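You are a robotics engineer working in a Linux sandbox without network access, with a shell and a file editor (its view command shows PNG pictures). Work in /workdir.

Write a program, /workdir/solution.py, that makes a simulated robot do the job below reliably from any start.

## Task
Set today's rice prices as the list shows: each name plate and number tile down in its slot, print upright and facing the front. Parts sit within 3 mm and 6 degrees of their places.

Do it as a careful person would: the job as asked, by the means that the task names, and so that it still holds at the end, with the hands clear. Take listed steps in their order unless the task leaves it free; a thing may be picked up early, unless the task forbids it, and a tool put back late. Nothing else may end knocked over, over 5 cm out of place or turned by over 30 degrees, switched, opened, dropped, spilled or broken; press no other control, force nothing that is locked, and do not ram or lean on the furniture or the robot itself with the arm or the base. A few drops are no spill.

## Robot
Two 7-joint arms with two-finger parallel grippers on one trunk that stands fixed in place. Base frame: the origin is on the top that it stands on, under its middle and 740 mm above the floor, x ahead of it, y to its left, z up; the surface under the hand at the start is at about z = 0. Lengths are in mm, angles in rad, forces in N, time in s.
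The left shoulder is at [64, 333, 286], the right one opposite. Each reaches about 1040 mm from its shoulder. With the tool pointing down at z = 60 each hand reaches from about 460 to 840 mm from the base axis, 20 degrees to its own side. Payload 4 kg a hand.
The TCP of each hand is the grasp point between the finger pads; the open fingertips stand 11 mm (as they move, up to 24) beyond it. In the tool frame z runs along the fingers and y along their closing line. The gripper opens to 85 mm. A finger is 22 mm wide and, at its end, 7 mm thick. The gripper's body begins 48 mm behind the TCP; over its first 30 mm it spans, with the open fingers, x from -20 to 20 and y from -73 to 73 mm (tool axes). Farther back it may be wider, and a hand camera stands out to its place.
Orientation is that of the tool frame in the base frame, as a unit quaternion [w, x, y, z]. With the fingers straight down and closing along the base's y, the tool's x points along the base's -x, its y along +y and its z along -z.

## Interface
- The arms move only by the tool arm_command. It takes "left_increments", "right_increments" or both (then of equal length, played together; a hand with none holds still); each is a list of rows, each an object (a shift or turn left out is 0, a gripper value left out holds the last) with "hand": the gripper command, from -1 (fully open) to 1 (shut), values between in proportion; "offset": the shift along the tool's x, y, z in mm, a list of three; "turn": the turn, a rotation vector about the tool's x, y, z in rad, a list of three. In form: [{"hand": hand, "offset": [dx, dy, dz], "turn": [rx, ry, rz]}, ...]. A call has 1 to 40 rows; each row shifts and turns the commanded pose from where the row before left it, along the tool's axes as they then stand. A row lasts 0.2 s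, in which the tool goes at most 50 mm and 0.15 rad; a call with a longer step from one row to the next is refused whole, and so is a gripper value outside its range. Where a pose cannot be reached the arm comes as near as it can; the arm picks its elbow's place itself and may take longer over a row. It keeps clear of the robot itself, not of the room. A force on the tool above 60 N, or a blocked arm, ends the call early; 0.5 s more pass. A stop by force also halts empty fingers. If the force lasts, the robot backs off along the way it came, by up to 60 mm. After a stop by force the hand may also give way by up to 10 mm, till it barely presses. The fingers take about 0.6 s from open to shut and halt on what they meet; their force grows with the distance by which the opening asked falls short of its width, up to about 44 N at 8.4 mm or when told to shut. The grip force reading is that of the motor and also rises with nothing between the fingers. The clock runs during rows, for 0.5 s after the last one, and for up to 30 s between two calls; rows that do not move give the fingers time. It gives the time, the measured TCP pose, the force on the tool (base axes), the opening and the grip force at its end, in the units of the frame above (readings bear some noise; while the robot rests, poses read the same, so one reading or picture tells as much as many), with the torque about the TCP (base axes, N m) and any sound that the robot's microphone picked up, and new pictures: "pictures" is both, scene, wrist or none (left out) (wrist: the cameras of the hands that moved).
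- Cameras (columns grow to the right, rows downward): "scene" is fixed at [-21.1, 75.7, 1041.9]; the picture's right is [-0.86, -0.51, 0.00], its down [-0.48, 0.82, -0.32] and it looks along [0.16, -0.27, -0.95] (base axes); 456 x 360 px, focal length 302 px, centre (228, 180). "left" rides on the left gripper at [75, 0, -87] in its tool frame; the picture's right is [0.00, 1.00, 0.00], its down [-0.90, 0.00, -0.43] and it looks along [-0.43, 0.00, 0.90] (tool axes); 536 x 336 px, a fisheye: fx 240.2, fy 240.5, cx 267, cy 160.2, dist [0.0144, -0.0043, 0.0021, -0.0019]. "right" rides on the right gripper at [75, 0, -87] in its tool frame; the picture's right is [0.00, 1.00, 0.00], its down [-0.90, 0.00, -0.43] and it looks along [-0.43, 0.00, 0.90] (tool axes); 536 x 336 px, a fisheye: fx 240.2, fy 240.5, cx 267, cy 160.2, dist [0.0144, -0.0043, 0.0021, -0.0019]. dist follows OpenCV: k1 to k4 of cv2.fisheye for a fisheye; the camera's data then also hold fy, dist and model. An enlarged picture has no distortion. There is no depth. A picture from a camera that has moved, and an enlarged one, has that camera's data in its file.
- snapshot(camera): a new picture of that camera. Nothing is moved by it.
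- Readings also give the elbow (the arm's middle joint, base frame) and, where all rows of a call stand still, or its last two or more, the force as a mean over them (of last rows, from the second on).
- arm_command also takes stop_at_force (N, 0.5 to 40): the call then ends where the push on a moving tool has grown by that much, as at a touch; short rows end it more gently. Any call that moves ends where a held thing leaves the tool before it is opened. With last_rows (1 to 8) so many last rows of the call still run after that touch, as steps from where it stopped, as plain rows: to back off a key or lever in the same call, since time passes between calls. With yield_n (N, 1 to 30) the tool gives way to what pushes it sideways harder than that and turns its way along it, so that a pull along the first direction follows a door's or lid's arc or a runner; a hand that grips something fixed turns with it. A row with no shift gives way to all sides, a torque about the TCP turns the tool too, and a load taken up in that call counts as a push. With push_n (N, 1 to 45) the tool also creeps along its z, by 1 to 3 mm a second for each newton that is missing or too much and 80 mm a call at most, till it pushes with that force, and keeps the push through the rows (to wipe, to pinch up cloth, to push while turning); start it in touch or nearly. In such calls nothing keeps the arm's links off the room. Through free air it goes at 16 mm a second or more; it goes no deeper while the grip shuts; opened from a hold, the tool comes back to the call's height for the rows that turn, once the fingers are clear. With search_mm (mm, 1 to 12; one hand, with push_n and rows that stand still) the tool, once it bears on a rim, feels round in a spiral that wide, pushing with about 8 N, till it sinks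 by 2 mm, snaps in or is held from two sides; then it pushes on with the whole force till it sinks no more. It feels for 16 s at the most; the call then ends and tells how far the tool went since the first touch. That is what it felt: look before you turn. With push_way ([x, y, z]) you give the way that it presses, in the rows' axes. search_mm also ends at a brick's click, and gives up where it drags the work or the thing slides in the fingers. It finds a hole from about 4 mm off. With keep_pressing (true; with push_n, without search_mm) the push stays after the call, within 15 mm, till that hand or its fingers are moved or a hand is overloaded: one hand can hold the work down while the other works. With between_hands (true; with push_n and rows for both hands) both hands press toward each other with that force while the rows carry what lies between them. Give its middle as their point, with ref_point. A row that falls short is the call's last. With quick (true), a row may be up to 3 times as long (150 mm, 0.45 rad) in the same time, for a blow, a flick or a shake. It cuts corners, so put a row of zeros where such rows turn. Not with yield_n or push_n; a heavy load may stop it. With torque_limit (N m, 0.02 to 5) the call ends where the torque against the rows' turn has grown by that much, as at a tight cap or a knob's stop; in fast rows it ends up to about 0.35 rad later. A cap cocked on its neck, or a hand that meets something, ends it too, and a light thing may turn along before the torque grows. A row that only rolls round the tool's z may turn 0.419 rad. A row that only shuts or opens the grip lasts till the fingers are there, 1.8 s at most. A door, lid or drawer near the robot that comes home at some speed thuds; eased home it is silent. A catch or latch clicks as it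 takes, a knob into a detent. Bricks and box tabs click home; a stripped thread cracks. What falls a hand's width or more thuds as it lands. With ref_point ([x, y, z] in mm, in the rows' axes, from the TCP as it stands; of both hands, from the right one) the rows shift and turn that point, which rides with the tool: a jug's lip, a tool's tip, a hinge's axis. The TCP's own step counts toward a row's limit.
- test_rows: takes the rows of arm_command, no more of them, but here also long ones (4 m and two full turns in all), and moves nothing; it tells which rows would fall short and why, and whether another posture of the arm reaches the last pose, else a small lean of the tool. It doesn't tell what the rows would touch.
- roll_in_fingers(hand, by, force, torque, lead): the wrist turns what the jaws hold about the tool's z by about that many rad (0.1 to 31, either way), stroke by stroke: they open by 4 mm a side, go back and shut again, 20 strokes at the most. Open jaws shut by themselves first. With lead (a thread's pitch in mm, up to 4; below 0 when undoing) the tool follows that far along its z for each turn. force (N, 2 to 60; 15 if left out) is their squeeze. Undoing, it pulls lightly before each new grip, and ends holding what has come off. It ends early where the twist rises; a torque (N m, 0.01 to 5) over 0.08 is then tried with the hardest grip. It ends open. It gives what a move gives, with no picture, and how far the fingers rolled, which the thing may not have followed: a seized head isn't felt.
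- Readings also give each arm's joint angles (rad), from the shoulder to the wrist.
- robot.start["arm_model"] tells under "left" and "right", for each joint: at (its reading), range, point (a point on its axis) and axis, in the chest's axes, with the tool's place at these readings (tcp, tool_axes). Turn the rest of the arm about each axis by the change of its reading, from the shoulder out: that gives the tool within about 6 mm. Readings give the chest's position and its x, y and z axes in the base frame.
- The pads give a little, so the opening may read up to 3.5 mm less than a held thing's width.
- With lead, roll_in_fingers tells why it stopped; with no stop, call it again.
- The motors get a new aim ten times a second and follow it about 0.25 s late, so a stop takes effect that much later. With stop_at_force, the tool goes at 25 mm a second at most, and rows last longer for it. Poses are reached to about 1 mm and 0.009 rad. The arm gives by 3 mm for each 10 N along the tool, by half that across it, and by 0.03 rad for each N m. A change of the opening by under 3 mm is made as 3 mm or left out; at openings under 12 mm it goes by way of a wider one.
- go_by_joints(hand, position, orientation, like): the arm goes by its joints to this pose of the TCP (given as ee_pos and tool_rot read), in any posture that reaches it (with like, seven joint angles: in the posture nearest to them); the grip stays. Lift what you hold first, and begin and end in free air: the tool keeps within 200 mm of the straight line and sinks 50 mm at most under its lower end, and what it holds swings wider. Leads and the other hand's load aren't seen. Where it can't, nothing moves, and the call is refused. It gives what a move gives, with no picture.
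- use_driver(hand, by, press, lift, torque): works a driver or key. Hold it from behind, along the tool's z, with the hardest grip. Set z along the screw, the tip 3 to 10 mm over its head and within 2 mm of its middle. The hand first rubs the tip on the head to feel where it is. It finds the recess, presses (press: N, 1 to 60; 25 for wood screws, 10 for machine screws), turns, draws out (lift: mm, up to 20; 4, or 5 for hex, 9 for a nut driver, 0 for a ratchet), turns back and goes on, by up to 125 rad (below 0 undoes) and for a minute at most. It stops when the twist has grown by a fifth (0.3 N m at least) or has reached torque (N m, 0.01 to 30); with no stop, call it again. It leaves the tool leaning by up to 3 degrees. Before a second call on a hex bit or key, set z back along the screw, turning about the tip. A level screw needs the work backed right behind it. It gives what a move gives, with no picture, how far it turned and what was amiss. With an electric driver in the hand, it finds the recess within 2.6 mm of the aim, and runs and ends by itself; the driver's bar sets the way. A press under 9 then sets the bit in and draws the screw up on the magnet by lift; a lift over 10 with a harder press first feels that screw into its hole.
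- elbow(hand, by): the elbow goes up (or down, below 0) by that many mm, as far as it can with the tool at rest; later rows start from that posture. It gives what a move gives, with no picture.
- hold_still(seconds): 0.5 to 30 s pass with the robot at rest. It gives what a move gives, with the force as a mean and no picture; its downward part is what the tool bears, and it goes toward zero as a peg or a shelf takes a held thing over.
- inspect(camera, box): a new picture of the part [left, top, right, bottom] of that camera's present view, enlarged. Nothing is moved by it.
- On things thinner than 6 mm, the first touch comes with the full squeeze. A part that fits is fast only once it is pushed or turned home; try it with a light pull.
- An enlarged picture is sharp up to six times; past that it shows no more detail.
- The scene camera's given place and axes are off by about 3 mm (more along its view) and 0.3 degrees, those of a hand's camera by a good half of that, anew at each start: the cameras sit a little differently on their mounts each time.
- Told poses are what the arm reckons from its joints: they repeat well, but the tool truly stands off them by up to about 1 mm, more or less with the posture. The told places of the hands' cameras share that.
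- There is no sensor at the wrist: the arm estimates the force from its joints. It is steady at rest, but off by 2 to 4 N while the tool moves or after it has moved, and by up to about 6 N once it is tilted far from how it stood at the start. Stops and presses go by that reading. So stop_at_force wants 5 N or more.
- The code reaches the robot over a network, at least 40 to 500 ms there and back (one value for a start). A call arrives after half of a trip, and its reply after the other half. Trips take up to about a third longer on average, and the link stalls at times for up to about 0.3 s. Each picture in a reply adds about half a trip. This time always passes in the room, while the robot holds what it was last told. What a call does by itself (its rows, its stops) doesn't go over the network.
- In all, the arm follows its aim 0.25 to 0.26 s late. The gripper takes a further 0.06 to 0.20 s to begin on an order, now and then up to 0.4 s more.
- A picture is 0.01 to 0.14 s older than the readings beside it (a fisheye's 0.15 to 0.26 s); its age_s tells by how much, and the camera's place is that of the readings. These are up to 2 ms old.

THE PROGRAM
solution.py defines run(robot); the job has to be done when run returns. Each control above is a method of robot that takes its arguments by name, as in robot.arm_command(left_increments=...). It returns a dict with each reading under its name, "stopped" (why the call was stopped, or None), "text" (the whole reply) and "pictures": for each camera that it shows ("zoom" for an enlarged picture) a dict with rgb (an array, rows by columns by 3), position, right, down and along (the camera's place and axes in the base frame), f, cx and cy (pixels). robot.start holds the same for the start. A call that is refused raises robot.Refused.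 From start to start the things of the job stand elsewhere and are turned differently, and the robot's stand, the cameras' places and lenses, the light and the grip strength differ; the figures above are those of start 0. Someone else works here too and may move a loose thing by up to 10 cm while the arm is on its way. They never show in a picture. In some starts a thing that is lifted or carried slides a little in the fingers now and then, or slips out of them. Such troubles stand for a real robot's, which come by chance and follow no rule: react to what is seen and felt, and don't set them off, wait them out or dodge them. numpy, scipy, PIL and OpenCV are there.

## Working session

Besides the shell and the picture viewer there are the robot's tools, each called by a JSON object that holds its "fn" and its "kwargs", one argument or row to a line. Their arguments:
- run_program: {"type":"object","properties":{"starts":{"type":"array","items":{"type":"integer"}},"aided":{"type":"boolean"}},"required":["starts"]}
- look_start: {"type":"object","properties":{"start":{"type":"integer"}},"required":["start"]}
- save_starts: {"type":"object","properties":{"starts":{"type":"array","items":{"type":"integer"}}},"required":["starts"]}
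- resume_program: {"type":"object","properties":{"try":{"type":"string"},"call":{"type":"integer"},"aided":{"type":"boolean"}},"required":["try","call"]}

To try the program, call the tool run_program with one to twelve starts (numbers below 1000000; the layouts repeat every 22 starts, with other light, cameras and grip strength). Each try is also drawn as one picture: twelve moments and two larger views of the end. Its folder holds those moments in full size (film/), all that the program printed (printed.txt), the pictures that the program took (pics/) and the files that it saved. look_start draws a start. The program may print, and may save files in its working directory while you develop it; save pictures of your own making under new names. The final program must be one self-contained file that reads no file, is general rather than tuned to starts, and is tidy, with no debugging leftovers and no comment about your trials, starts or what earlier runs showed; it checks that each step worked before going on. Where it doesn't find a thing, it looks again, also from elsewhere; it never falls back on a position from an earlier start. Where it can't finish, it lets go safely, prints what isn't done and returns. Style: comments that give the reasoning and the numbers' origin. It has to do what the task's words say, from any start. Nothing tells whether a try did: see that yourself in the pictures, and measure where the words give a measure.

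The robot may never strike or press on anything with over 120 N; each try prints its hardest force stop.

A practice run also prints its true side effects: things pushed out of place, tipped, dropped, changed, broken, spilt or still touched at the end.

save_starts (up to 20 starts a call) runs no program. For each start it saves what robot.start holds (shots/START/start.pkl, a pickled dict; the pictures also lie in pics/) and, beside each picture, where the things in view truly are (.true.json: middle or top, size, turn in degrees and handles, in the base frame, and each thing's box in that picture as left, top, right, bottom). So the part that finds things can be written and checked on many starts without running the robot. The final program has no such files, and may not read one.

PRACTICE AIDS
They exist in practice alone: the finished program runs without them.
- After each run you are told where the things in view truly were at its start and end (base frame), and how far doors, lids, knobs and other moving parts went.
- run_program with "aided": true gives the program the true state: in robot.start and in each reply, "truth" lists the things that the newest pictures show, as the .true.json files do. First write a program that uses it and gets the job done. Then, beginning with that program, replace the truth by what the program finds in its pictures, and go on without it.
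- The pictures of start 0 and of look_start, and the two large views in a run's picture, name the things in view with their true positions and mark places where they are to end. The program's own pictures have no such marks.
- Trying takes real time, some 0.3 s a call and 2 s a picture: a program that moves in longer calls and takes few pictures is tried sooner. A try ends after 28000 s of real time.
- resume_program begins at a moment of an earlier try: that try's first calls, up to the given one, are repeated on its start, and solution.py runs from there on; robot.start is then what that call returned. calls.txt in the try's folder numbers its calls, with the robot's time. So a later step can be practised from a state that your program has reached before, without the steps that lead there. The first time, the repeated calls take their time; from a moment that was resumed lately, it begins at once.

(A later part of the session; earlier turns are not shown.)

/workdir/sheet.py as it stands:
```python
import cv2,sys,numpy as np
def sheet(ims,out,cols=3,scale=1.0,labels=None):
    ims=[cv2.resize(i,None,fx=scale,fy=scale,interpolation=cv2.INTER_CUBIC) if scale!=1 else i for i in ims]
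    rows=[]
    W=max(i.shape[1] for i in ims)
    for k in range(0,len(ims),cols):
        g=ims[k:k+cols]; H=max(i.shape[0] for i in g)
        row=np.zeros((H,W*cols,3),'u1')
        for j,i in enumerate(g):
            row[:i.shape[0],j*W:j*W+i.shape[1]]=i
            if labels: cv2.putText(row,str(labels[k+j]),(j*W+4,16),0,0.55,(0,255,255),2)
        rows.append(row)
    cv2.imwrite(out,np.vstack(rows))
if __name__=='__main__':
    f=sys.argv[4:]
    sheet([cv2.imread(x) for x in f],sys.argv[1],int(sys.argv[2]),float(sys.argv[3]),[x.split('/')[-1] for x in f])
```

```bash
cd /workdir && cat src/c_pic.py src/d_fit.py
```

```text
# ---------------------------------------------------------------------------- pictures
class Picture:
    """A picture with its camera. mount corrects the told camera pose, in the camera's own axes."""

    def __init__(self, data, mount=np.eye(4), tool=None, opening=85.0):
        self.data, self.tool, self.opening = data, tool, opening
        self.rgb = np.asarray(data["rgb"], np.float32)
        self.told = pose_of_axes(data["position"], data["right"], data["down"], data["along"])
        self.told[:3, :3] = Rotation.from_matrix(self.told[:3, :3]).as_matrix()
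        self.camera = self.told @ mount
        self.focal = np.array([data["f"], data.get("fy", data["f"])])
        self.centre = np.array([data["cx"], data["cy"]])
        self.size = np.array(self.rgb.shape[1::-1])
        self.fisheye = data.get("model") == "fisheye"

    def bend(self, angle):
        return 1 + sum(k * angle ** (2 * i + 2) for i, k in enumerate(self.data["dist"]))

    def project(self, points, camera=None):
        seen = apply(inverse(self.camera if camera is None else camera), points)
        if self.fisheye:
            radius = np.maximum(np.linalg.norm(seen[..., :2], axis=-1, keepdims=True), 1e-9)
            angle = np.minimum(np.arctan2(radius, seen[..., 2:]), 1.5)
            return seen[..., :2] / radius * angle * self.bend(angle) * self.focal + self.centre
        return seen[..., :2] / np.maximum(seen[..., 2:], 1e-3) * self.focal + self.centre

    def rays(self, pixels):
        """Unit directions in the base frame."""
        flat = (np.asarray(pixels, float) - self.centre) / self.focal
        along = np.ones(flat.shape[:-1] + (1,))
        if self.fisheye:
            radius = np.maximum(np.linalg.norm(flat, axis=-1, keepdims=True), 1e-9)
            angle = radius / self.bend(radius / self.bend(radius))
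            flat, along = flat / radius * np.sin(angle), np.cos(angle)
        return unit(np.concatenate([flat, along], -1)) @ self.camera[:3, :3].T

    def shows(self, pixels):
        inside = ((pixels >= 1) & (pixels <= self.size - 2)).all(-1)
        if self.fisheye:    # the lens's image circle ends about 1.1 rad off its axis
            inside &= np.linalg.norm((pixels - self.centre) / self.focal, axis=-1) < 1.08
        return inside

    def read(self, pixels, layer=None):
        """The colours (or the values of a layer of the picture's size) at these pixels."""
        layer = self.rgb if layer is None else layer
        shape = pixels.shape[:-1]
        flat = np.clip(pixels, -10, 10000).astype(np.float32).reshape(-1, 2)
        rows = np.resize(flat, (len(flat) // 1000 + 1, 1000, 2))
        values = cv2.remap(layer, rows, None, cv2.INTER_LINEAR)
        return values.reshape(-1, *layer.shape[2:])[:len(flat)].reshape(shape + layer.shape[2:])

    def hand_boxes(self):
        """Boxes round the fingers and the palm of the hand that carries this camera."""
        if self.tool is None:
            return []
        inner = self.opening / 2
        tip = 25 - 13 * (self.opening / 85) ** 3    # the fingers swing back as they open
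        boxes = [block(pose((0, 0, -110)), (60, 150, 52))]
        for side in (-1, 1):
            boxes += [block(pose((0, side * (inner + 4), tip - 40)), (24, 9, 41)),
                      block(pose((0, side * (inner + 13), tip - 60)), (28, 22, 42)),
                      block(pose((0, side * (inner / 2 + 39), tip - 105)), (42, 78 - inner, 63))]
        return placed(self.tool, boxes)

    def hand_mask(self):
        """A layer that is 1 where the hand fills the picture."""
        mask = np.zeros(self.rgb.shape[:2], np.float32)
        for middle, half in self.hand_boxes():
            steps = np.linspace(-1, 1, 4)
            outline = cv2.convexHull(np.clip(self.project(apply(middle, grid(steps, steps, steps) * half)),
                                             -5000, 5000).astype(np.int32))
            cv2.fillConvexPoly(mask, outline, 1.0)
        return mask

    def sees(self, points, boxes=()):
        """Which points lie in the picture with no box and no finger between them and the camera."""
        free = self.shows(self.project(points))
        eye = self.camera[:3, 3]
        length = np.linalg.norm(points - eye, axis=-1)
        for middle, half in list(boxes) + self.hand_boxes():
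            into = inverse(middle)
            origin = apply(into, eye)
            ray = apply(into, points) - origin
            ray[np.abs(ray) < 1e-9] = 1e-9
            # Boxes are taken 0.1 smaller, so that their own surface counts as seen.
            one, other = (0.1 - half - origin) / ray, (half - 0.1 - origin) / ray
            enter, leave = np.minimum(one, other).max(-1), np.maximum(one, other).min(-1)
            free &= ~((enter < leave) & (leave > 0) & (enter * length < length - 0.1))
        return free


def tones(rgb):
    """Brightness, redness and yellowness as logarithms, so that shade and colour cast only shift
    them. The 12 keeps the grain of dark pixels out."""
    red, green, blue = np.moveaxis(np.log(np.asarray(rgb, np.float32) + 12), -1, 0)
    return np.stack([(red + green + blue) / 3, red - green, green - blue], -1)


def wood_tone(picture):
    """The tone of the table top, which fills most of every view; it serves as a grey card."""
    tone = tones(picture.rgb[::3, ::3]).reshape(-1, 3)
    wood = tone[(tone[:, 0] > 4.2) & (np.abs(tone[:, 1] - 0.27) < 0.2) & (np.abs(tone[:, 2] - 0.5) < 0.3)]
    return np.median(wood, axis=0) if len(wood) > 200 else np.array([4.95, 0.27, 0.5], np.float32)


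# ---------------------------------------------------------------------------- fitting models to edges
class Edges:
    """Points on a model's edges, with each edge's direction, in the model's own frame. With bright,
    the edges run anticlockwise (seen from above) round something redder than its surroundings."""

    def __init__(self, lines, spacing, bright=False):
        points, ways = [], []
        for one, other in lines:
            count = max(2, int(np.linalg.norm(other - one) / spacing))
            points.append(one + np.outer((np.arange(count) + 0.75) / (count + 0.5), other - one))
            ways.append(np.tile(unit(other - one), (count, 1)))
        self.points, self.ways, self.bright = np.concatenate(points), np.concatenate(ways), bright


def ring(corners):
    return list(zip(corners, np.roll(corners, -1, axis=0)))


def top_corners(box):
    return apply(box[0], box[1] * np.array([(-1, -1, 1), (1, -1, 1), (1, 1, 1), (-1, 1, 1)]))


def box_lines(box, feet=True):
    top = top_corners(box)
    bottom = top - 2 * box[1][2] * box[0][:3, 2]
    return ring(top) + list(zip(top, bottom)) + (ring(bottom) if feet else [])


class Sighting:
    """How strong an edge the picture has across each visible point of a model near a pose."""

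    def __init__(self, picture, edges, frame, boxes, reach):
        self.picture = picture
        points, ways = apply(frame, edges.points), edges.ways @ frame[:3, :3].T
        self.pixels = picture.project(points)
        run = picture.project(points + ways) - self.pixels
        self.scale = picture.focal[0] / np.linalg.norm(points - picture.camera[:3, 3], axis=1)   # px per mm
        keep = picture.sees(points, boxes) & (np.linalg.norm(run, axis=1) > 0.25 * self.scale)
        self.points, self.pixels, self.scale, run = edges.points[keep], self.pixels[keep], self.scale[keep], run[keep]
        along = unit(run)
        self.across = np.c_[-along[:, 1], along[:, 0]]
        typical = np.median(self.scale) if keep.any() else 1.0
        self.pitch = max(0.5, reach * typical / 30)
        count = int((reach * typical + 3) / self.pitch)
        self.offsets = np.arange(-count, count + 1) * self.pitch
        lines = self.pixels[:, None] + self.offsets[:, None] * self.across[:, None]
        colours = np.mean([picture.read(lines + aside * along[:, None]) for aside in (-2, -1, 0, 1, 2)], axis=0)
        slope = gaussian_filter1d(colours, max(1.0, 0.9 / self.pitch), axis=1, order=1)
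        if edges.bright:
            rise = np.maximum(-slope[..., 0], 0)
        else:
            rise = np.linalg.norm(slope, axis=-1) * 0.7
        # The step in grey levels that this slope stands for; wood grain makes up to about 15.
        self.step = rise * 2.5 * max(1.0, 1.2 / self.pitch) * picture.shows(lines)
        self.strength = self.step ** 2 / (self.step ** 2 + (60 if edges.bright else 22) ** 2)

    def shift(self, frame, camera=None):
        """How many px across its edge each point lies from where it was looked for."""
        return ((self.picture.project(apply(frame, self.points), camera) - self.pixels) * self.across).sum(1)

    def support(self, shifts, blur=0.0):
        """The edge strength of each point at these shifts; blur is in mm."""
        strength = self.strength
        if blur and len(strength):
            strength = gaussian_filter1d(strength, max(0.3, blur * np.median(self.scale) / self.pitch), axis=1)
        index = np.rint((shifts - self.offsets[0]) / self.pitch).astype(int)
        return strength[np.arange(len(strength)), np.clip(index, 0, len(self.offsets) - 1)]

    def lock(self, frame, within):
        """Tie each point to the strongest edge near where the pose puts it."""
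        away = (self.offsets - self.shift(frame)[:, None]) / np.maximum(within * self.scale, 1.5)[:, None]
        step, rows = self.step, np.arange(len(self.step))
        peaks = np.zeros(step.shape, bool)
        peaks[:, 1:-1] = (step[:, 1:-1] > step[:, :-2]) & (step[:, 1:-1] >= step[:, 2:])
        merit = peaks * self.strength * np.exp(-away ** 2 / 2)
        best = np.clip(merit.argmax(1), 1, step.shape[1] - 2)
        before, at, after = step[rows, best - 1], step[rows, best], step[rows, best + 1]
        part = np.clip((before - after) / np.minimum(2 * (before - 2 * at + after), -1e-6), -0.5, 0.5)
        self.found = self.offsets[best] + part * self.pitch
        self.weight = self.strength[rows, best] * (merit[rows, best] > 0.1)

    def misfit(self, frame, camera=None):
        """Residuals in units of the edges' noise (1 px), flattened so that strays do not count."""
        error = self.shift(frame, camera) - self.found
        return self.weight * np.sign(error) * np.sqrt(np.log1p(error ** 2))


def nudged(frame, change):
    return frame @ pose(change[:3], change[3:])


def align(pictures, edges, frame, boxes, spans, lever, others=()):
    """Try all poses within spans (shifts along and turns about the model's own axes) and return
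    the one whose edges the pictures show best. lever: the model's half size. boxes ride with the
    model; they and the others hide edges."""
    spans = np.array(spans, float)
    sizes = spans * (1, 1, 1, lever, lever, lever)
    fine = max(sizes.max() / 9, 0.5)
    tries = grid(*[np.linspace(-span, span, 2 * int(np.ceil(size / fine)) + 1) for span, size in zip(spans, sizes)])
    total = np.zeros(len(tries))
    for picture in pictures:
        seen = Sighting(picture, edges, frame, placed(frame, boxes) + list(others), np.linalg.norm(sizes))
        small = np.diag((0.5, 0.5, 0.5, 0.005, 0.005, 0.005))
        slopes = np.array([seen.shift(nudged(frame, change)) / change.max() for change in small])
        total += np.concatenate([seen.support(some @ slopes, fine / 2).sum(1)
                                 for some in np.array_split(tries, len(tries) // 2000 + 1)])
    return nudged(frame, tries[total.argmax()])


def polish(pictures, edges, frame, boxes, freedom, others=()):
    """Least squares on the nearest edges; freedom is how far each of the six directions may
    be expected to move. Returns the pose, the edges' mean strength and the sightings."""
    freedom = np.array(freedom, float)
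    change = np.zeros(6)
    for within in (1.2, 0.6):
        now = nudged(frame, change * freedom)
        sightings = [Sighting(picture, edges, now, placed(now, boxes) + list(others), 3.0) for picture in pictures]
        for seen in sightings:
            seen.lock(now, within)
        change = least_squares(lambda c: np.concatenate(
            [seen.misfit(nudged(frame, c * freedom)) for seen in sightings] + [c]), change, max_nfev=25).x
    frame = nudged(frame, change * freedom)
    support = np.concatenate([seen.support(seen.shift(frame)) for seen in sightings])
    return frame, support.sum() / max(len(support), 40), sightings


# ---------------------------------------------------------------------------- finding the things
def ramp(values, zero, one):
    return np.clip((values - zero) / (one - zero), 0, 1).astype(np.float32)


def layers(picture):
    """For each pixel how much it looks like each kind of surface, from its tone against the table's."""
    light, red, yellow = np.moveaxis(tones(cv2.GaussianBlur(picture.rgb, (0, 0), 0.7)) - wood_tone(picture), -1, 0)
    foreign = ramp(np.hypot(red - 0.04, 0.8 * yellow), 0.14, 0.26)
    green = ramp(red, -0.30, -0.42) * ramp(yellow, -0.65, -0.5)
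    return {"green": green, "wood": 1 - foreign, "foreign": foreign,
            "brown": (1 - foreign) * ramp(red * 3 - light, 0.1, 0.45),
            "paper": ramp(light, -0.1, 0.15) * ramp(yellow, -0.1, -0.2) * ramp(red, -0.45, -0.35)}


def frame_points(half_x, half_y, z):
    corners = top_corners(block(pose((0, 0, z)), (2 * half_x, 2 * half_y, 0)))
    return Edges(ring(corners), 24).points


class Thing:
    """A rigid thing on the table: its boxes, its edges, and marks (layer, weight, points) that say
    what its surfaces and surroundings look like."""

    def __init__(self, name, boxes, edges, marks, lever):
        self.name, self.boxes, self.edges, self.marks, self.lever = name, boxes, edges, marks, lever

    def guesses(self, pictures, middle, extent, yaw, yaw_span, others):
        """The best five places for the marks, on a 4 mm and 3 degree grid, that are clear of the others."""
        cell, pad = 4.0, 70
        shape = (2 * np.array(extent) / cell).astype(int) + 1
        corner = np.array(middle) - extent
        table = np.stack(np.meshgrid(*[corner[i] + (np.arange(shape[i] + 2 * pad) - pad) * cell for i in (0, 1)],
                                     indexing="ij"), -1)
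        looks = [layers(picture) for picture in pictures]
        maps = {}
        for z in {z for _, _, points in self.marks for z in points[:, 2]}:
            points = np.dstack([table, np.full(table.shape[:2], z)])
            for picture, look in zip(pictures, looks):
                pixels = picture.project(points)
                shown = picture.shows(pixels) & (picture.read(pixels, picture.hand_mask()) < 0.5)
                for layer in {layer for layer, _, points in self.marks if z in points[:, 2]}:
                    maps[layer, z] = maps.get((layer, z), 0) + (picture.read(pixels, look[layer]) - 0.5) * shown
        yaws = yaw + np.radians(np.arange(-yaw_span, yaw_span + 1, 3))
        scores = np.zeros((len(yaws), *shape), np.float32)
        for score, angle in zip(scores, yaws):
            for layer, weight, points in self.marks:
                cells = np.rint(apply(flat_pose(0, 0, angle), points)[:, :2] / cell).astype(int) + pad
                for (i, j), z in zip(cells, points[:, 2]):
                    score += maps[layer, z][i:i + shape[0], j:j + shape[1]] * np.float32(weight / len(points))
        for box in others:    # no middle of a thing can be within 40 of another thing
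            low = np.dstack([table, np.full(table.shape[:2], 10)])[pad:-pad, pad:-pad]
            scores[:, box_distance(low, box) < 40] = -np.inf
        found = []
        for _ in range(5):
            k, i, j = np.unravel_index(scores.argmax(), scores.shape)
            found.append(flat_pose(*(corner + cell * np.array([i, j])), yaws[k]))
            scores[max(k - 2, 0):k + 3, max(i - 3, 0):i + 4, max(j - 3, 0):j + 4] = -np.inf
        return found

    def likeness(self, pictures, frame, others=()):
        """How well the visible marks agree with the pictures: 1 for all, 0 for no better than chance."""
        total = 0.0
        looks = [layers(picture) for picture in pictures]
        for layer, weight, points in self.marks:
            points = apply(frame, points)
            hiding = list(others) + ([] if layer == "foreign" else placed(frame, self.boxes))
            values = np.concatenate([picture.read(picture.project(points), look[layer])[picture.sees(points, hiding)]
                                     for picture, look in zip(pictures, looks)])
            total += weight * (2 * values - 1).sum() / max(len(values), len(points) / 4)
        return total / sum(abs(weight) for _, weight, _ in self.marks)

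    def settle(self, pictures, frame, span, others=()):
        """The pose within span of the given one at which the edges fit, and their mean strength."""
        while span > 2:
            frame = align(pictures, self.edges, frame, self.boxes, (span, span, 0, 0, 0, span / self.lever),
                          self.lever, others)
            span /= 3
        return polish(pictures, self.edges, frame, self.boxes, (2, 2, 0.3, 0, 0, 0.02), others)[:2]

    def find(self, pictures, middle, extent, yaw, yaw_span, others=()):
        """The best pose in this part of the table, and a mark from 0 to 1 for how sure it is."""
        results = []
        for guess in self.guesses(pictures, middle, extent, yaw, yaw_span, others):
            frame, support = self.settle(pictures, guess, 10, others)
            results.append((np.sqrt(support * max(self.likeness(pictures, frame, others), 0)), frame))
        sure, frame = max(results, key=lambda result: result[0])
        return frame, sure


def board_thing():
    treads = np.concatenate([grid(np.linspace(-112, 112, 15), foot[1, 3] + np.array([-15, 14]), [foot[2, 3]])
                             for _, foot in SLOTS[::3]])
    rims = Edges([line for box in RIM_BOXES for line in ring(top_corners(box))], 8, bright=True)
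    marks = [("green", 2, treads), ("green", -1, frame_points(BOARD_WIDTH / 2 + 25, 2 * STEP_RUN + 25, 0))]
    return Thing("board", STEP_BOXES + RIM_BOXES, rims, marks, 130)


def holder_thing(kind, filled):
    """A holder with pieces in the seats whose numbers are in filled."""
    length, depth = HOLDERS[kind]["size"]
    base = block(pose(), (length, depth, HOLDER_TOP))
    sockets = [socket_box(seat, kind, SEAT) for seat in SEATS[kind]]
    pieces = [piece_box(SEATS[kind][i], kind) for i in filled]
    lines = box_lines(base) + [line for box in pieces for line in box_lines(box, feet=False)]
    lines += [line for i, box in enumerate(sockets) if i not in filled for line in ring(top_corners(box))]
    rows = np.array(HOLDERS[kind]["y"])
    lanes = np.r_[(rows[1:] + rows[:-1]) / 2, -depth / 2 + 8, depth / 2 - 8]
    around = frame_points(length / 2 + 12, depth / 2 + 12, 0)
    marks = [("brown", 1, grid(np.linspace(-length / 2 + 8, length / 2 - 8, 14), lanes, [HOLDER_TOP])),
             ("brown", -0.7, around), ("wood", 0.5, around)]
    if filled:
        body = grid(np.arange(-WIDTH[kind] / 2 + 8, WIDTH[kind] / 2, 12), [0], [36, 52])
        marks.append(("foreign", min(1.0, 0.2 * len(filled)), np.concatenate([apply(SEATS[kind][i], body) for i in filled])))
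    return Thing(f"{kind} holder", [base] + sockets + pieces, Edges(lines, 8), marks, 120)


# The list is a 420 x 300 sheet that leans back by 30 degrees on a 200 deep stand. Its cells, as
# (left, right, bottom, top) on the sheet, come in the order of SLOTS, with a bar under each row.
SHEET = pose((0, -96, 86), (-np.radians(30.5), 0, 0))
CELLS = [(left, right, 15 + 65 * row, 68 + 65 * row)
         for row in range(4) for left, right in ((-126, 44), (65, 120), (133, 188))]
LIST_BOXES = [block(SHEET @ pose((0, 3, 0)), (420, 6, 300)), block(pose(), (300, 200, 86))]


def on_sheet(points):
    points = np.array(points, float)
    return apply(SHEET, np.insert(points, 1, 0, axis=-1))


def list_thing():
    outlines = [(-210, 210, 0, 300)] + CELLS + [(-138, 201, bottom - 7.5, bottom) for _, _, bottom, _ in CELLS[::3]]
    lines = [line for a, b, c, d in outlines for line in ring(on_sheet([(a, c), (b, c), (b, d), (a, d)]))]
    heights = 41 + 65 * np.arange(4)
    marks = [("paper", 1, on_sheet(grid((-205, -140, -133, 54, 126, 195, 203), heights))),
             ("paper", -1, on_sheet(grid((71, 77, 108, 114, 139, 145, 176, 182), heights))),
             ("green", 1, on_sheet(grid(np.linspace(-130, 195, 10), heights - 30)))]
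    return Thing("list", LIST_BOXES[:1], Edges(lines, 16), marks, 220)
```

```bash
cd /workdir && cat src/e_robot.py src/f_job.py src/z_dev.py; cat dev.py build.sh
```

```text
# ---------------------------------------------------------------------------- moving and looking
def quaternion(frame):
    return np.roll(Rotation.from_matrix(frame[:3, :3]).as_quat(), 1).tolist()


def other_hand(hand):
    return HANDS[1 - HANDS.index(hand)]


class Body:
    """The robot's moves and cameras, and its newest readings."""

    def __init__(self, robot):
        self.robot, self.reading = robot, dict(robot.start)
        self.arms = {hand: Arm(hand, robot.start) for hand in HANDS}
        self.lens = {hand: robot.start["pictures"][hand] for hand in HANDS}
        self.eye = {hand: inverse(self.tool(hand)) @ Picture(self.lens[hand]).told for hand in HANDS}
        self.mount = {hand: np.eye(4) for hand in HANDS}

    def call(self, control, **arguments):
        try:
            reply = getattr(self.robot, control)(**arguments)
        except self.robot.Refused as refusal:
            raise Trouble(f"{control} was refused: {refusal}") from refusal
        self.reading.update(reply)
        return reply

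    def tool(self, hand):
        turn = Rotation.from_quat(np.roll(self.reading[f"{hand}_tool_rot"], -1))
        return pose(self.reading[f"{hand}_ee_pos"], turn.as_rotvec())

    def joints(self, hand):
        return np.array(self.reading[f"{hand}_joint angles"], float)

    def opening(self, hand):
        return self.reading[f"{hand}_gripper_width"]

    def rows(self, hand, rows, **options):
        return self.call("arm_command", **{f"{hand}_increments": rows}, **options)

    def glide(self, hand, *targets, speed=150.0, rest=0, **options):
        """Go straight from pose to pose, then stand for rest rows. Returns why it stopped, or None."""
        rows, now = [], self.tool(hand)
        for target in targets:
            shift, turn = target[:3, 3] - now[:3, 3], turn_of(inverse(now) @ target)
            count = int(max(np.linalg.norm(shift) / (0.2 * speed), np.linalg.norm(turn) / 0.1)) + 1
            for k in range(count):
                axes = (now @ pose(turn=turn * k / count))[:3, :3]
                rows.append({"offset": (shift @ axes / count).tolist(), "turn": (turn / count).tolist()})
            now = target
        rows += [{}] * rest
        for first in range(0, len(rows), 40):
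            stopped = self.rows(hand, rows[first:first + 40], **options)["stopped"]
            if stopped:
                return stopped
        return None

    def reach(self, hand, *targets, within=3.0, speed=150.0):
        """Glide through free air, and make good what the arm misses the last pose by."""
        for attempt in range(3):
            stopped = self.glide(hand, *targets, speed=speed, rest=1)
            if stopped:
                raise Trouble(f"the {hand} hand was stopped: {stopped}")
            targets = targets[-1:]
            distance, angle = gap(self.tool(hand), targets[0])
            if distance + 50 * angle < within:    # a piece's foot is about 50 from the TCP
                return
        if distance + 50 * angle > within + 1.5:
            raise Trouble(f"the {hand} hand stays {distance:.1f} mm and {angle:.3f} rad off its aim")

    def set_opening(self, hand, width):
        if abs(self.opening(hand) - width) > 3:
            self.rows(hand, [{"hand": 1 - width / 42.5}, {}])

    def swing(self, hand, joints):
        """One move by the joints. The control wants the tool near the straight line between its
        ends (200 aside, 50 below), so a move that bulges by half of that is made in halves."""
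        arm, begin = self.arms[hand], self.joints(hand)
        track = arm.chain(np.linspace(begin, joints, 13))[1][:, :3, 3]
        bulge = np.linalg.norm(track - np.linspace(track[0], track[-1], 13), axis=1).max()
        if bulge > 100 or track[:, 2].min() < track[[0, -1], 2].min() - 25:
            self.swing(hand, (begin + joints) / 2)
            self.swing(hand, joints)
            return
        target = arm.tool_at(joints)
        stopped = self.call("go_by_joints", hand=hand, position=target[:3, 3].tolist(),
                            orientation=quaternion(target), like=joints.tolist())["stopped"]
        if stopped:
            raise Trouble(f"the {hand} arm was stopped on its way: {stopped}")

    def picture(self, camera, data):
        if camera == "scene":
            return Picture(data)
        return Picture(data, self.mount[camera], self.tool(camera), self.opening(camera))

    def snapshot(self, camera):
        return self.picture(camera, self.call("snapshot", camera=camera)["pictures"][camera])

    def zoom(self, hand, points):
        """An enlarged picture of these points. It is a flat projection, which stretches badly
        beyond about 45 degrees (190 px) from the lens's axis, so the box stays within that."""
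        whole = Picture(self.lens[hand])
        pixels = whole.project(points, self.tool(hand) @ self.eye[hand] @ self.mount[hand])
        low, high = np.maximum(whole.centre - 190, 0), np.minimum(whole.centre + 190, whole.size)
        middle = (np.clip(pixels.min(0), low, high) + np.clip(pixels.max(0), low, high)) / 2
        half = np.maximum((np.clip(pixels.max(0), low, high) - middle) + 4, 45)
        box = np.r_[np.maximum(middle - half, 0), np.minimum(middle + half, whole.size)].astype(int).tolist()
        return self.picture(hand, self.call("inspect", camera=hand, box=box)["pictures"]["zoom"])


# ---------------------------------------------------------------------------- the job
NARROW = 22.0        # opening round a piece: 7 to spare on each side, and clear of the next row
LIFT = 80.0          # a piece lifted by this has its foot 24 above its neighbours' tops
GRIP_DEPTH = 14.0    # of the pads' middle under a piece's top; the fingertips stay 13 above the socket
PAD_MIDDLE = 5.0     # shut, the 37 long pads end 24 beyond the TCP


def grip_pose(side, tilt, along=0.0):
    """The tool in a piece's frame, pinching its faces. The camera is on the piece's right (side 1)
    or left (-1), and the hand leans in the piece's plane so that the camera goes up."""
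    x = np.array([side * np.cos(tilt), 0, np.sin(tilt)])
    z = np.array([side * np.sin(tilt), 0, -np.cos(tilt)])
    return pose_of_axes(np.array([along, 0, HEIGHT - GRIP_DEPTH]) - PAD_MIDDLE * z, x, np.cross(z, x), z)


def backed(tool):
    """The tool drawn back along its fingers till it is LIFT higher; its camera then sees the place."""
    return tool @ pose((0, 0, LIFT / tool[2, 2]))


def corners(boxes):
    return np.concatenate([apply(middle, grid(*[(-1, 1)] * 3) * half) for middle, half in boxes])


def direction(azimuth, dip):
    """The unit vector with this bearing that points this far below the level, in degrees."""
    azimuth, dip = np.radians([azimuth, dip])
    return np.array([np.cos(azimuth) * np.cos(dip), np.sin(azimuth) * np.cos(dip), -np.sin(dip)])


class Piece:
    """A plate or tile. Its socket is ("board", slot number) or (kind, seat number)."""

    def __init__(self, kind, socket):
        self.kind, self.socket, self.tone = kind, socket, None


class Job(Body):
    def __init__(self, robot):
        super().__init__(robot)
        self.frames = {}
        self.pieces = [Piece(kind, (kind, i)) for kind in HOLDERS for i in range(len(SEATS[kind]))]
        self.calibrated = set()
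        self.parked = set()

    # ------------------------------------------------------------------------ what stands where
    def foot(self, socket):
        owner, number = socket
        return self.frames[owner] @ (SLOTS[number][1] if owner == "board" else SEATS[owner][number])

    def filled(self, owner):
        return sorted(p.socket[1] for p in self.pieces if p.socket and p.socket[0] == owner)

    def thing(self, owner):
        if owner == "list":
            return list_thing()
        if owner != "board":
            return holder_thing(owner, self.filled(owner))
        board = board_thing()
        board.boxes = board.boxes + [piece_box(SLOTS[i][1], SLOTS[i][0]) for i in self.filled("board")]
        return board

    def boxes(self, but=None):
        return [box for owner, frame in self.frames.items() if owner != but
                for box in placed(frame, LIST_BOXES if owner == "list" else self.thing(owner).boxes)]

    def room(self, hand, other_joints=None):
        other = self.arms[other_hand(hand)]
        joints = self.joints(other.name) if other_joints is None else other_joints
        middles, radii = other.balls(joints[None], np.r_[HAND_BALLS, FINGER_BALLS])
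        balls = np.r_[np.c_[middles[0], radii], other.column]
        if "list" not in self.frames:    # nothing on the table is taller than the list
            return Room(self.arms[hand], [block(pose((700, 0, 0)), (960, 3000, 345))], balls, 800)
        boxes = placed(self.frames["list"], LIST_BOXES)
        if "board" in self.frames:
            boxes += placed(self.frames["board"], [block(pose(middle[:3, 3] * (1, 1, 0)), 2 * half + SOCKET * UP)
                                                   for middle, half in STEP_BOXES])
            boxes += [piece_box(self.foot(("board", i)), SLOTS[i][0]) for i in self.filled("board")]
        boxes += [block(self.frames[kind], (*HOLDERS[kind]["size"], HOLDER_TOP + HEIGHT))
                  for kind in HOLDERS if kind in self.frames]
        # The room's wall is somewhere behind the list, so its back bounds the work.
        return Room(self.arms[hand], boxes, balls, self.frames["list"][0, 3] + 100)

    # ------------------------------------------------------------------------ getting about
    def travel(self, hand, joints, load=np.zeros((0, 4))):
        self.parked.discard(hand)
        for node in self.room(hand).way(self.joints(hand), joints, load)[1:]:
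            self.swing(hand, node)

    def best_posture(self, hand, choices, room=None):
        """Of (tool pose, cost) choices, the posture that is free, easy and near; with its cost."""
        arm, room = self.arms[hand], room or self.room(hand)
        best = (np.inf, None)
        for tool, cost in sorted(choices, key=lambda choice: choice[1]):
            joints = arm.postures(tool) if cost < best[0] else []
            if len(joints):
                free = room.clearance(joints, np.zeros((0, 4)))
                costs = cost + arm.strain(joints) + 0.3 * np.abs(joints - self.joints(hand)).max(1)
                costs += np.where(free > 25, 30 / np.maximum(free, 25), np.inf)
                if costs.min() < best[0]:
                    best = (costs.min(), joints[costs.argmin()])
        return best

    def park_posture(self, hand):
        """High up and out to the arm's own side, where the other arm never has to go."""
        side = 1 if hand == "left" else -1
        at = self.arms[hand].shoulder + (200, side * 280, 130)
        choices = [(pose(at, (0, 0, roll)) @ pose(turn=(0, np.pi, 0)), 0) for roll in np.arange(8) * np.pi / 4]
        return self.best_posture(hand, choices, Room(self.arms[hand], [], MAST_BALLS, np.inf))[1]

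    def make_way(self, hand):
        """Park the other arm."""
        idle = other_hand(hand)
        if idle not in self.parked:
            self.travel(idle, self.park_posture(idle))
            self.parked.add(idle)

    def planning_room(self, hand):
        idle = other_hand(hand)
        return self.room(hand, None if idle in self.parked else self.park_posture(idle))

    def look(self, points, distance, ways, hands=HANDS, rolls=range(0, 360, 45)):
        """An enlarged picture of the points, by the hand that most easily looks along one of the
        (direction, cost) ways. rolls are bearings of the picture's right, in degrees."""
        middle = (points.min(0) + points.max(0)) / 2
        options = []
        for hand in hands:
            choices = []
            for way, cost in ways:
                for roll in rolls:
                    right = direction(roll, 0)
                    right = unit(right - (right @ way) * way)
                    # The fingers fill the picture's lower part, so the aim is 12 degrees above its middle.
                    camera = pose_of_axes(middle - distance * way, right, np.cross(way, right), way) \
                        @ pose(turn=(-np.radians(12), 0, 0))
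                    choices.append((camera @ inverse(self.eye[hand]), cost))
            cost, joints = self.best_posture(hand, choices, self.planning_room(hand))
            options.append((cost + (hand in self.parked), hand, joints))
        _, hand, joints = min(options, key=lambda option: option[0])
        if joints is None:
            raise Trouble("no hand gets to a place to look from")
        self.make_way(hand)
        self.travel(hand, joints)
        self.call("hold_still", seconds=0.5)
        return hand, self.zoom(hand, points)

    # ------------------------------------------------------------------------ the survey
    def overview(self):
        for hand in HANDS:    # up and back is away from the list, which leans the other way
            tool = self.tool(hand)
            tool[0, 3], tool[2, 3] = min(tool[0, 3], 310), 410
            self.glide(hand, tool, speed=200, rest=2)
        pictures = [self.snapshot(camera) for camera in ("scene",) + HANDS]
        for owner, middle, extent, yaw_span in (("list", 580, 180, 30), ("board", 320, 220, 36),
                                                ("tile", 320, 260, 54), ("plate", 320, 260, 54)):
            frame, sure = self.thing(owner).find(pictures, (middle, 0), (extent, 800), -np.pi / 2, yaw_span,
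                                                 self.boxes(but=owner))
            self.note(f"overview {owner} {sure:.2f}", owner, frame)
            self.frames[owner] = frame

    def calibrate(self, hand):
        """The camera sits up to 3 mm off its told place, more than the slots' lead-in. Views of the
        board with the hand turned three ways tell the camera's place from the board's."""
        board = self.thing("board")
        ways = [(direction(0, 90), 0)] + [(direction(bearing, dip), (90 - dip) / 25)
                                          for bearing in range(0, 360, 45) for dip in (70, 55)]
        sightings = []
        for rolls in ((-20, 0, 20), (65, 90, 115), (160, 180, 200)):
            try:
                _, picture = self.look(corners(placed(self.frames["board"], RIM_BOXES)), 270, ways, [hand], rolls)
            except Trouble as trouble:
                self.note(str(trouble))
                continue
            frame, _ = board.settle([picture], self.frames["board"], 12)
            frame, support, seen = polish([picture], board.edges, frame, board.boxes, (3, 3, 3, .01, .01, .01))
            self.note(f"calib {hand} support {support:.2f}", "board", frame)
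            if support > 0.4:
                sightings += seen
        if len(sightings) < 2:
            raise Trouble(f"the {hand} camera does not make out the board")
        # Expected sizes: the board stands level on the table; the mount's errors are as the manual says.
        scale = np.array([10, 10, 0.5, 0.0005, 0.0005, 0.05, 1.8, 1.8, 1.8, 0.003, 0.003, 0.003])

        def misfit(change):
            frame, mount = nudged(self.frames["board"], (change * scale)[:6]), nudged(np.eye(4), (change * scale)[6:])
            # The edges of one view share that view's pose error, so they count as a few.
            return np.concatenate([0.3 * seen.misfit(frame, seen.picture.told @ mount) for seen in sightings] + [change])

        def plain(change):
            frame, mount = nudged(self.frames["board"], (change * scale)[:6]), nudged(np.eye(4), (change * scale)[6:])
            return np.concatenate([0.3 * seen.weight * (seen.shift(frame, seen.picture.told @ mount) - seen.found)
                                   for seen in sightings] + [change])

        change = least_squares(misfit, least_squares(plain, np.zeros(12)).x).x * scale
        self.frames["board"], self.mount[hand] = nudged(self.frames["board"], change[:6]), nudged(np.eye(4), change[6:])
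        self.note(f"mount {hand} {np.round(change[6:9], 2)} {np.round(change[9:], 4)}", "board", self.frames["board"])
        self.calibrated.add(hand)

    def front_ways(self, owner, dips):
        """Ways to look at a thing: best squarely at its front, at the first dip."""
        facing = np.degrees(yaw_of(self.frames[owner])) + 90
        return [(direction(facing + aside, dip), abs(aside) / 25 + abs(dip - dips[0]) / 20)
                for aside in (0, -25, 25, -50, 50, -75, 75) for dip in dips]

    def read_list(self):
        sheet = self.thing("list")
        points = apply(self.frames["list"], on_sheet(grid((-150, 215), (-5, 280))))
        _, picture = self.look(points, 430, self.front_ways("list", (40, 30, 55)), rolls=(-90, 90))
        frame, support = sheet.settle([picture], self.frames["list"], 12)
        frame, support, _ = polish([picture], sheet.edges, frame, sheet.boxes, (3, 3, 3, .02, .01, .02))
        self.note(f"list support {support:.2f}", "list", frame)
        self.cells = []
        for left, right, bottom, top in CELLS:
            points = apply(frame, on_sheet(grid(np.linspace(left + 4, right - 4, 40), np.linspace(bottom + 4, top - 4, 20))))
            self.cells.append(np.median(tones(picture.read(picture.project(points))), axis=0))
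        self.note(f"cells {np.round(np.array(self.cells, float), 2).tolist()}")

    def read_holder(self, kind):
        holder = self.thing(kind)
        _, picture = self.look(corners(placed(self.frames[kind], holder.boxes)), 290,
                               self.front_ways(kind, (55, 70, 85)))
        self.frames[kind], support = holder.settle([picture], self.frames[kind], 12, self.boxes(but=kind))
        self.note(f"holder {kind} support {support:.2f} like {holder.likeness([picture], self.frames[kind]):.2f}", kind, self.frames[kind])
        for piece in self.pieces:
            if piece.kind == kind:
                core = grid(np.linspace(-1, 1, 15) * (WIDTH[kind] / 2 - 3), [0], np.linspace(20, HEIGHT - 2, 10))
                points = apply(self.foot(piece.socket), core)
                points = points[picture.sees(points, [box for box in self.boxes() if box_distance(points[0], box) > 0])]
                piece.tone = np.median(tones(picture.read(picture.project(points))), axis=0)
                self.note(f"  tone {piece.socket} {len(points)} {np.round(piece.tone, 2)}")

    def match(self):
        costs = np.array([[np.linalg.norm((piece.tone - cell) * (0.4, 1, 1)) + 100 * (piece.kind != kind)
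                           for piece in self.pieces] for cell, (kind, _) in zip(self.cells, SLOTS)])
        slots, chosen = linear_sum_assignment(costs)
        self.wanted = [self.pieces[i] for i in chosen]
        self.note(f"match {[p.socket[1] for p in self.wanted]} {np.round(costs[slots, chosen], 2)} next {np.round(np.sort(costs, 1)[:, 1], 2)}")

    # ------------------------------------------------------------------------ planning a transfer
    def working_postures(self, hand, tool, room):
        """Postures at a socket that also serve for the way up and the way back; with their costs,
        and the postures that they lead to at the backed pose."""
        arm = self.arms[hand]
        down = arm.postures(tool)
        if not len(down):
            return down, np.zeros(0)
        costs, free = arm.strain(down), room.clearance(down)
        good = np.ones(len(down), bool)
        for target in (raised(tool, LIFT), backed(tool)):
            joints, there = arm.follow(down, target)
            good &= there & (arm.margin(joints) > 0.03) & (np.abs(joints - down).max(1) < 0.9)
            free = np.minimum(free, room.clearance(joints))
            costs = np.maximum(costs, arm.strain(joints))
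        good &= free > 4
        return joints[good], costs[good] + 12 / free[good]

    def plan(self, kind, source, goal):
        """The cheapest (cost, hand, grip, posture at the source, posture at the goal)."""
        best = (np.inf, None, None, None, None)
        for hand in HANDS:
            room = self.planning_room(hand)
            for tilt in sorted(range(-10, 51, 5), key=abs):
                cost = (tilt / 30) ** 2 + 0.6 * (hand in self.parked) + (tilt < 0) * 0.2
                for side in (1, -1):
                    if cost > best[0]:
                        continue
                    grip = grip_pose(side, np.radians(tilt))
                    takes, take_costs = self.working_postures(hand, source @ grip, room)
                    puts, put_costs = self.working_postures(hand, goal @ grip, room) if len(takes) else (takes, [])
                    if len(puts):
                        costs = cost + take_costs[:, None] + put_costs + 0.7 * np.abs(takes[:, None] - puts).max(2)
                        i, j = np.unravel_index(costs.argmin(), costs.shape)
                        if costs[i, j] < best[0]:
                            best = (costs[i, j], hand, grip, takes[i], puts[j])
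        return best

    # ------------------------------------------------------------------------ one transfer
    def measure(self, hand, socket):
        """The socket's pose as this hand's camera sees it from close by."""
        owner = socket[0]
        thing = self.thing(owner)
        picture = self.zoom(hand, apply(self.foot(socket), grid((-90, 90), (-75, 75), (10, 56))))
        frame, _ = thing.settle([picture], self.frames[owner], 5, self.boxes(but=owner))
        frame, support, _ = polish([picture], thing.edges, frame, thing.boxes, (2, 2, 1, .002, .002, .01),
                                   self.boxes(but=owner))
        self.note(f"measure {socket} support {support:.2f} like {thing.likeness([picture], frame):.2f} moved {gap(frame, self.frames[owner])[0]:.1f}", owner, frame)
        self.frames[owner] = frame
        return self.foot(socket)

    def transfer(self, piece, goal):
        cost, hand, grip, take, put = self.plan(piece.kind, self.foot(piece.socket), self.foot(goal))
        if hand is None:
            raise Trouble("no plan")
        self.note(f"--- {piece.socket} -> {goal} {hand} cost {cost:.1f} tilt {np.degrees(np.arcsin(grip[2, 0])):.0f} side {np.sign(grip[0, 0])}")
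        self.make_way(hand)
        self.set_opening(hand, NARROW)
        self.travel(hand, take)
        self.note(f"posture off {np.round(self.joints(hand) - take, 2)}")
        self.call("hold_still", seconds=0.5)
        foot = self.measure(hand, piece.socket)
        self.reach(hand, foot @ grip, within=1.0, speed=100)
        self.rows(hand, [{"hand": 1}, {}])
        self.held(hand, "gripped", piece, grip)
        piece.socket = None
        self.reach(hand, raised(foot @ grip, LIFT), speed=100)
        outline = apply(inverse(grip), grid((-WIDTH[piece.kind] / 2, WIDTH[piece.kind] / 2), (-4, 4), (0, HEIGHT)))
        self.zoom(hand, apply(self.tool(hand), outline))
        self.held(hand, "lifted", piece, grip)
        across = np.linspace(-1, 1, 2 if piece.kind == "tile" else 5) * (WIDTH[piece.kind] / 2 - 10)
        load = np.c_[apply(inverse(grip), grid(across, [0], (10, 45))), np.full(2 * len(across), 14)]
        self.travel(hand, put, load)
        self.call("hold_still", seconds=0.5)
        foot = self.measure(hand, goal)
        self.zoom(hand, apply(self.tool(hand), outline))
        self.held(hand, "arrived", piece, grip)
        seated = foot @ grip
        self.reach(hand, raised(seated, LIFT), raised(seated, SOCKET + 5), within=0.8, speed=100)
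        stopped = self.glide(hand, raised(seated, -2), speed=20, stop_at_force=10)
        self.note(f"inserted: {stopped} off {np.round((inverse(foot) @ self.tool(hand) @ inverse(grip))[:3, 3], 1)} force {self.reading[hand + '_ft_force']}")
        self.set_opening(hand, NARROW)
        piece.socket = goal
        self.reach(hand, backed(seated))
        self.zoom(hand, apply(foot, grid((-70, 70), (-40, 40), (0, 56))))
        self.placed_note(piece, foot)

    def work(self):
        self.overview()
        for hand in HANDS:
            self.calibrate(hand)
        self.read_list()
        for kind in HOLDERS:
            self.read_holder(kind)
        self.match()
        for slot, piece in enumerate(self.wanted):
            if self.plan(piece.kind, self.foot(piece.socket), self.foot(("board", slot)))[1] is None:
                self.note(f"NO PLAN {slot}")
                continue
            self.transfer(piece, ("board", slot))


import pickle, time, traceback
np.set_printoptions(suppress=True, precision=2, linewidth=200)
def _xy(F): return np.array([F[0,3],F[1,3],F[2,3],np.degrees(yaw_of(F))])
class DevJob(Job):
    def __init__(self, robot):
        self.log=[]; self.truth={}
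        super().__init__(robot)
    def call(self, control, **a):
        try: r=super().call(control, **a)
        except Trouble as e: print('   REFUSED',e); raise
        txt=[l for l in r['text'].split('\n') if not l.startswith(('left_','right_','chest','clock','taken')) and 'joints allow' not in l and 'f, cx and cy' not in l]
        if r['stopped'] or txt: print('   reply',control,r['stopped'],txt)
        return r
    def picture(self, camera, data):
        p=super().picture(camera,data)
        self.log.append(dict(camera=camera,data={k:(cv2.imencode('.png',v)[1] if k=='rgb' else v) for k,v in data.items()},tool=p.tool,opening=p.opening,mount=self.mount.get(camera),frames=dict(self.frames),
            sockets=[q.socket for q in self.pieces],truth=self.reading.get('truth'),extra=dict(getattr(self,'extra',{})),reading={k:v for k,v in self.reading.items() if k not in('pictures','truth','text','arm_model')}))
        return p
    def note(self, text, owner=None, frame=None):
        out=f"[{self.reading['clock']:.0f}s p{len(self.log)-1}] {text}"
        if frame is not None:
            out+=f' at {_xy(frame)}'
            name={'tile':'digit holder','plate':'plate holder','list':'rice price list'}.get(owner)
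            for t in self.reading.get('truth') or []:
                if t['name']==name: out+=f" true {t['centre'][:2]} {t['yaw']}"
        print(out)
    def near(self,point):
        T=[t for t in self.reading.get('truth') or [] if 'rice plate' in t['name'] or 'tile' in t['name']]
        return min(T,key=lambda t:np.linalg.norm(np.array(t['centre'])-point)) if T else None
    def held(self,hand,what,piece,grip):
        F=self.tool(hand)@inverse(grip); c=apply(F,[0,0,28]); t=self.near(c); out=''
        if t and what!='gripped': out=f"true-exp {apply(inverse(F),t['centre'])-[0,0,28]} tilt {t['tilt']} yaw {t['yaw']-np.degrees(yaw_of(F)):.1f} {t['name']}"
        self.note(f"{what} w {self.opening(hand)} g {self.reading[hand+'_grasp_force']} f {self.reading[hand+'_ft_force']} {out}")
    def placed_note(self,piece,foot):
        t=self.near(apply(foot,[0,0,28]))
        if t: self.note(f"PLACED {t['name']} off {apply(inverse(foot),t['centre'])-[0,0,28]} tilt {t['tilt']} yaw {t['yaw']-np.degrees(yaw_of(foot)):.1f}")

def run(robot):
    job=DevJob(robot); t0=time.process_time()
    try: job.work()
    except Exception: traceback.print_exc(file=__import__('sys').stdout)
    pickle.dump(job.log,open('log.pkl','wb')); print('cpu',round(time.process_time()-t0))
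import glob
exec(''.join(open(f).read() for f in sorted(glob.glob('/workdir/src/[a-y]_*.py'))))
import pickle, json, cam, time, sys
from sheet import sheet
np.set_printoptions(suppress=True,precision=2,linewidth=170)
def q2T(p,q):
    T=np.eye(4); T[:3,:3]=Rotation.from_quat([q[1],q[2],q[3],q[0]]).as_matrix(); T[:3,3]=p; return T
def start(s): return pickle.load(open(f'/workdir/shots/{s}/start.pkl','rb'))
def start_pics(st): return [Picture(st['pictures']['scene'])]+[Picture(st['pictures'][h],tool=q2T(st[h+'_ee_pos'],st[h+'_tool_rot'])) for h in HANDS]
def truth(s):
    T={}
    for c in ['scene','left','right']:
        for t in json.load(open(f'/workdir/shots/{s}/pics/000_{c}.true.json'))['things']: T[(t['name'],tuple(t['centre']))]=t
    T=list(T.values()); o={}
    for t in T:
        if 'eight' in t['name']: o['tile']=flat_pose(*t['centre'][:2],np.radians(t['yaw']))
        if 'list' in t['name']: o['list']=flat_pose(*t['centre'][:2],np.radians(t['yaw']))
    P=[t for t in T if 'rice plate' in t['name']]
    o['plate']=flat_pose(*np.mean([t['centre'][:2] for t in P],0),np.radians(P[0]['yaw']))
    return o
def xy(F): return np.array([F[0,3],F[1,3],F[2,3],np.degrees(yaw_of(F))])
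def draw(p,edges,F,boxes=(),scale=1,im=None,col=(255,0,255)):
    if im is None: im=cv2.resize(p.rgb.astype('u1'),None,fx=scale,fy=scale,interpolation=cv2.INTER_CUBIC)
    P=apply(F,edges.points); ok=p.sees(P,boxes)
    for u in p.project(P[ok]): cv2.circle(im,tuple(np.rint(((u+.5)*scale-.5)*8).astype(int)),6,col,-1,cv2.LINE_AA,3)
    return im
def load_log(run):
    L=pickle.load(open(glob.glob(f'/workdir/runs/{run}*/log.pkl')[0],'rb'))
    for e in L:
        d=dict(e['data']); d['rgb']=cv2.imdecode(d['rgb'],1); e['data']=d
        e['pic']=Picture(d,e['mount'] if e['mount'] is not None else np.eye(4),e['tool'],e['opening'])
    return L
def show(run,idx,out='/workdir/view/a.png',cols=4,scale=0.75):
    L=load_log(run); sheet([L[i]['data']['rgb'][...,::-1] for i in idx],out,cols,scale,idx)
class FakeRobot:
    class Refused(Exception): pass
    def __init__(s,st): s.start=st
def job_at(s,e=None):
    j=Job(FakeRobot(start(s))); j.note=lambda *a,**k:None
    if e:
        j.frames=dict(e['frames']); j.reading.update(e['reading'])
        for p,so in zip(j.pieces,e['sockets']): p.socket=so
    return j
#!/bin/bash
cd /workdir; cat src/[a-y]_*.py src/z_dev.py > solution.py; python3 -m py_compile solution.py
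```

```bash
cd /workdir && ls runs/006_start1 runs/006_start1/film runs/006_start1/pics | head -80; cat runs/006_start1/printed.txt | cut -c1-330; cat runs/006_start1/calls.txt | cut -c1-250 | tail -30
```

```text
runs/006_start1:
calls.txt
film
film.png
log.pkl
pics
printed.txt
solution.py

runs/006_start1/film:
00_0s.png
01_4s.png
02_4s.png
03_12s.png
04_12s.png
05_20s.png
06_20s.png
07_25s.png
08_25s.png
09_32s.png
10_32s.png
11_35s.png

runs/006_start1/pics:
000_left.json
000_left.png
000_right.json
000_right.png
000_scene.json
000_scene.png
003_scene.json
003_scene.png
004_left.json
004_left.png
005_right.json
005_right.png
010_zoom.json
010_zoom.png
014_zoom.json
014_zoom.png
018_zoom.json
018_zoom.png
[4s p2] overview list 0.64 at [ 640.45 -236.45   -0.11  -87.43]
[4s p2] overview board 0.59 at [ 323.64 -223.29    0.01  -86.05]
[4s p2] overview tile 0.62 at [ 432.98 -501.59   -0.11  -88.2 ] true [433.0, -500.0] -88.0
[4s p2] overview plate 0.58 at [212.26  86.44   0.07 -77.87] true [213.0, 87.0] -78.0
[16s p3] calib left support 0.88 at [ 321.4  -219.3     5.44  -85.95]
[21s p4] calib left support 0.90 at [ 323.91 -220.31    5.5   -85.94]
[25s p5] calib left support 0.89 at [ 323.9  -219.67    5.58  -85.96]
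[25s p5] mount left [ 0.77 -1.14  4.85] [ 0. -0. -0.] at [ 323.1  -219.99    0.35  -85.96]
   reply go_by_joints stopped (left hand): the arm was blocked (hand on something outside); the commanded pose is now the measured one ['stops so far: 1', 'stopped (left hand): the arm was blocked (hand on something outside); the commanded pose is now the measured one']
[32s p5] the left arm was stopped on its way: stopped (left hand): the arm was blocked (hand on something outside); the commanded pose is now the measured one
   reply go_by_joints stopped (left hand): the arm was blocked (hand on something outside); the commanded pose is now the measured one ['the left forearm leant on something, up to 23 N', 'stops so far: 2', 'stopped (left hand): the arm was blocked (hand on something outside); the commanded pose is now the measured one']
[34s p5] the left arm was stopped on its way: stopped (left hand): the arm was blocked (hand on something outside); the commanded pose is now the measured one
   reply go_by_joints stopped (left hand): the arm was blocked (hand on something outside); the commanded pose is now the measured one ['the left forearm leant on something, up to 56 N', 'hardest press of base, trunk or arm so far: 46 N', 'stops so far: 3', 'stopped (left hand): the arm was blocked (hand on something outside); t
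[35s p5] the left arm was stopped on its way: stopped (left hand): the arm was blocked (hand on something outside); the commanded pose is now the measured one
Traceback (most recent call last):
  File "solution.py", line 1164, in run
    try: job.work()
         ~~~~~~~~^^
  File "solution.py", line 1113, in work
    self.calibrate(hand)
    ~~~~~~~~~~~~~~^^^^^^
  File "solution.py", line 964, in calibrate
    raise Trouble(f"the {hand} camera does not make out the board")
<run_path>.Trouble: the right camera does not make out the board
cpu 6
1 2.4 s arm_command
2 4.2 s arm_command
3 4.3 s snapshot
4 4.4 s snapshot
5 4.6 s snapshot
6 12.0 s go_by_joints
7 14.8 s go_by_joints
8 15.9 s hold_still
9 16.0 s inspect
10 19.7 s go_by_joints
11 20.9 s hold_still
12 20.9 s inspect
13 23.9 s go_by_joints
14 25.0 s hold_still
15 25.1 s inspect
16 28.8 s go_by_joints
17 31.8 s go_by_joints
18 33.5 s go_by_joints
19 34.9 s go_by_joints
```

```bash
cd /workdir && cat runs/006_start3/printed.txt | cut -c1-330; cat runs/006_start3/calls.txt | cut -c1-250 | tail -30
```

```text
[3s p2] overview list 0.14 at [ 421.95  482.53   -0.03 -115.56]
[3s p2] overview board 0.54 at [ 257.15 -226.73   -0.01  -88.29]
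[3s p2] overview tile 0.57 at [ 270.76 -501.49   -0.44  -73.31] true [271.0, -499.0] -73.0
[3s p2] overview plate 0.53 at [228.75  63.78  -0.11 -82.69] true [226.0, 68.0] -83.0
[14s p3] calib left support 0.87 at [ 254.62 -227.69   -1.26  -88.27]
[18s p4] calib left support 0.90 at [ 257.99 -225.83   -2.13  -88.16]
[24s p5] calib left support 0.89 at [ 258.05 -222.3    -2.11  -88.15]
[24s p5] mount left [ 1.2  -1.61 -2.14] [0. 0. 0.] at [ 255.25 -223.96   -0.22  -88.17]
   reply go_by_joints stopped (left hand): the arm was blocked (forearm on something outside); the commanded pose is now the measured one ['the left forearm leant on something, up to 61 N', 'hardest press of base, trunk or arm so far: 57 N', 'stops so far: 1', 'stopped (left hand): the arm was blocked (forearm on something outsi
[32s p5] the left arm was stopped on its way: stopped (left hand): the arm was blocked (forearm on something outside); the commanded pose is now the measured one
   reply go_by_joints stopped (left hand): the arm was blocked (forearm on something outside); the commanded pose is now the measured one ['the left forearm leant on something, up to 67 N', 'hardest press of base, trunk or arm so far: 62 N', 'stops so far: 2', 'stopped (left hand): the arm was blocked (forearm on something outsi
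[34s p5] the left arm was stopped on its way: stopped (left hand): the arm was blocked (forearm on something outside); the commanded pose is now the measured one
   reply go_by_joints stopped (left hand): the arm was blocked (forearm on something outside); the commanded pose is now the measured one ['the left forearm leant on something, up to 67 N', 'hardest press of base, trunk or arm so far: 64 N', 'stops so far: 3', 'stopped (left hand): the arm was blocked (forearm on something outsi
[35s p5] the left arm was stopped on its way: stopped (left hand): the arm was blocked (forearm on something outside); the commanded pose is now the measured one
Traceback (most recent call last):
  File "solution.py", line 1164, in run
    try: job.work()
         ~~~~~~~~^^
  File "solution.py", line 1113, in work
    self.calibrate(hand)
    ~~~~~~~~~~~~~~^^^^^^
  File "solution.py", line 964, in calibrate
    raise Trouble(f"the {hand} camera does not make out the board")
<run_path>.Trouble: the right camera does not make out the board
cpu 7
1 1.8 s arm_command
2 3.4 s arm_command
3 3.5 s snapshot
4 3.6 s snapshot
5 3.8 s snapshot
6 10.8 s go_by_joints
7 13.3 s go_by_joints
8 14.4 s hold_still
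9 14.5 s inspect
10 17.4 s go_by_joints
11 18.5 s hold_still
12 18.6 s inspect
13 22.6 s go_by_joints
14 23.7 s hold_still
15 23.8 s inspect
16 27.8 s go_by_joints
17 30.1 s go_by_joints
18 32.0 s go_by_joints
19 33.7 s go_by_joints
20 35.0 s go_by_joints
```

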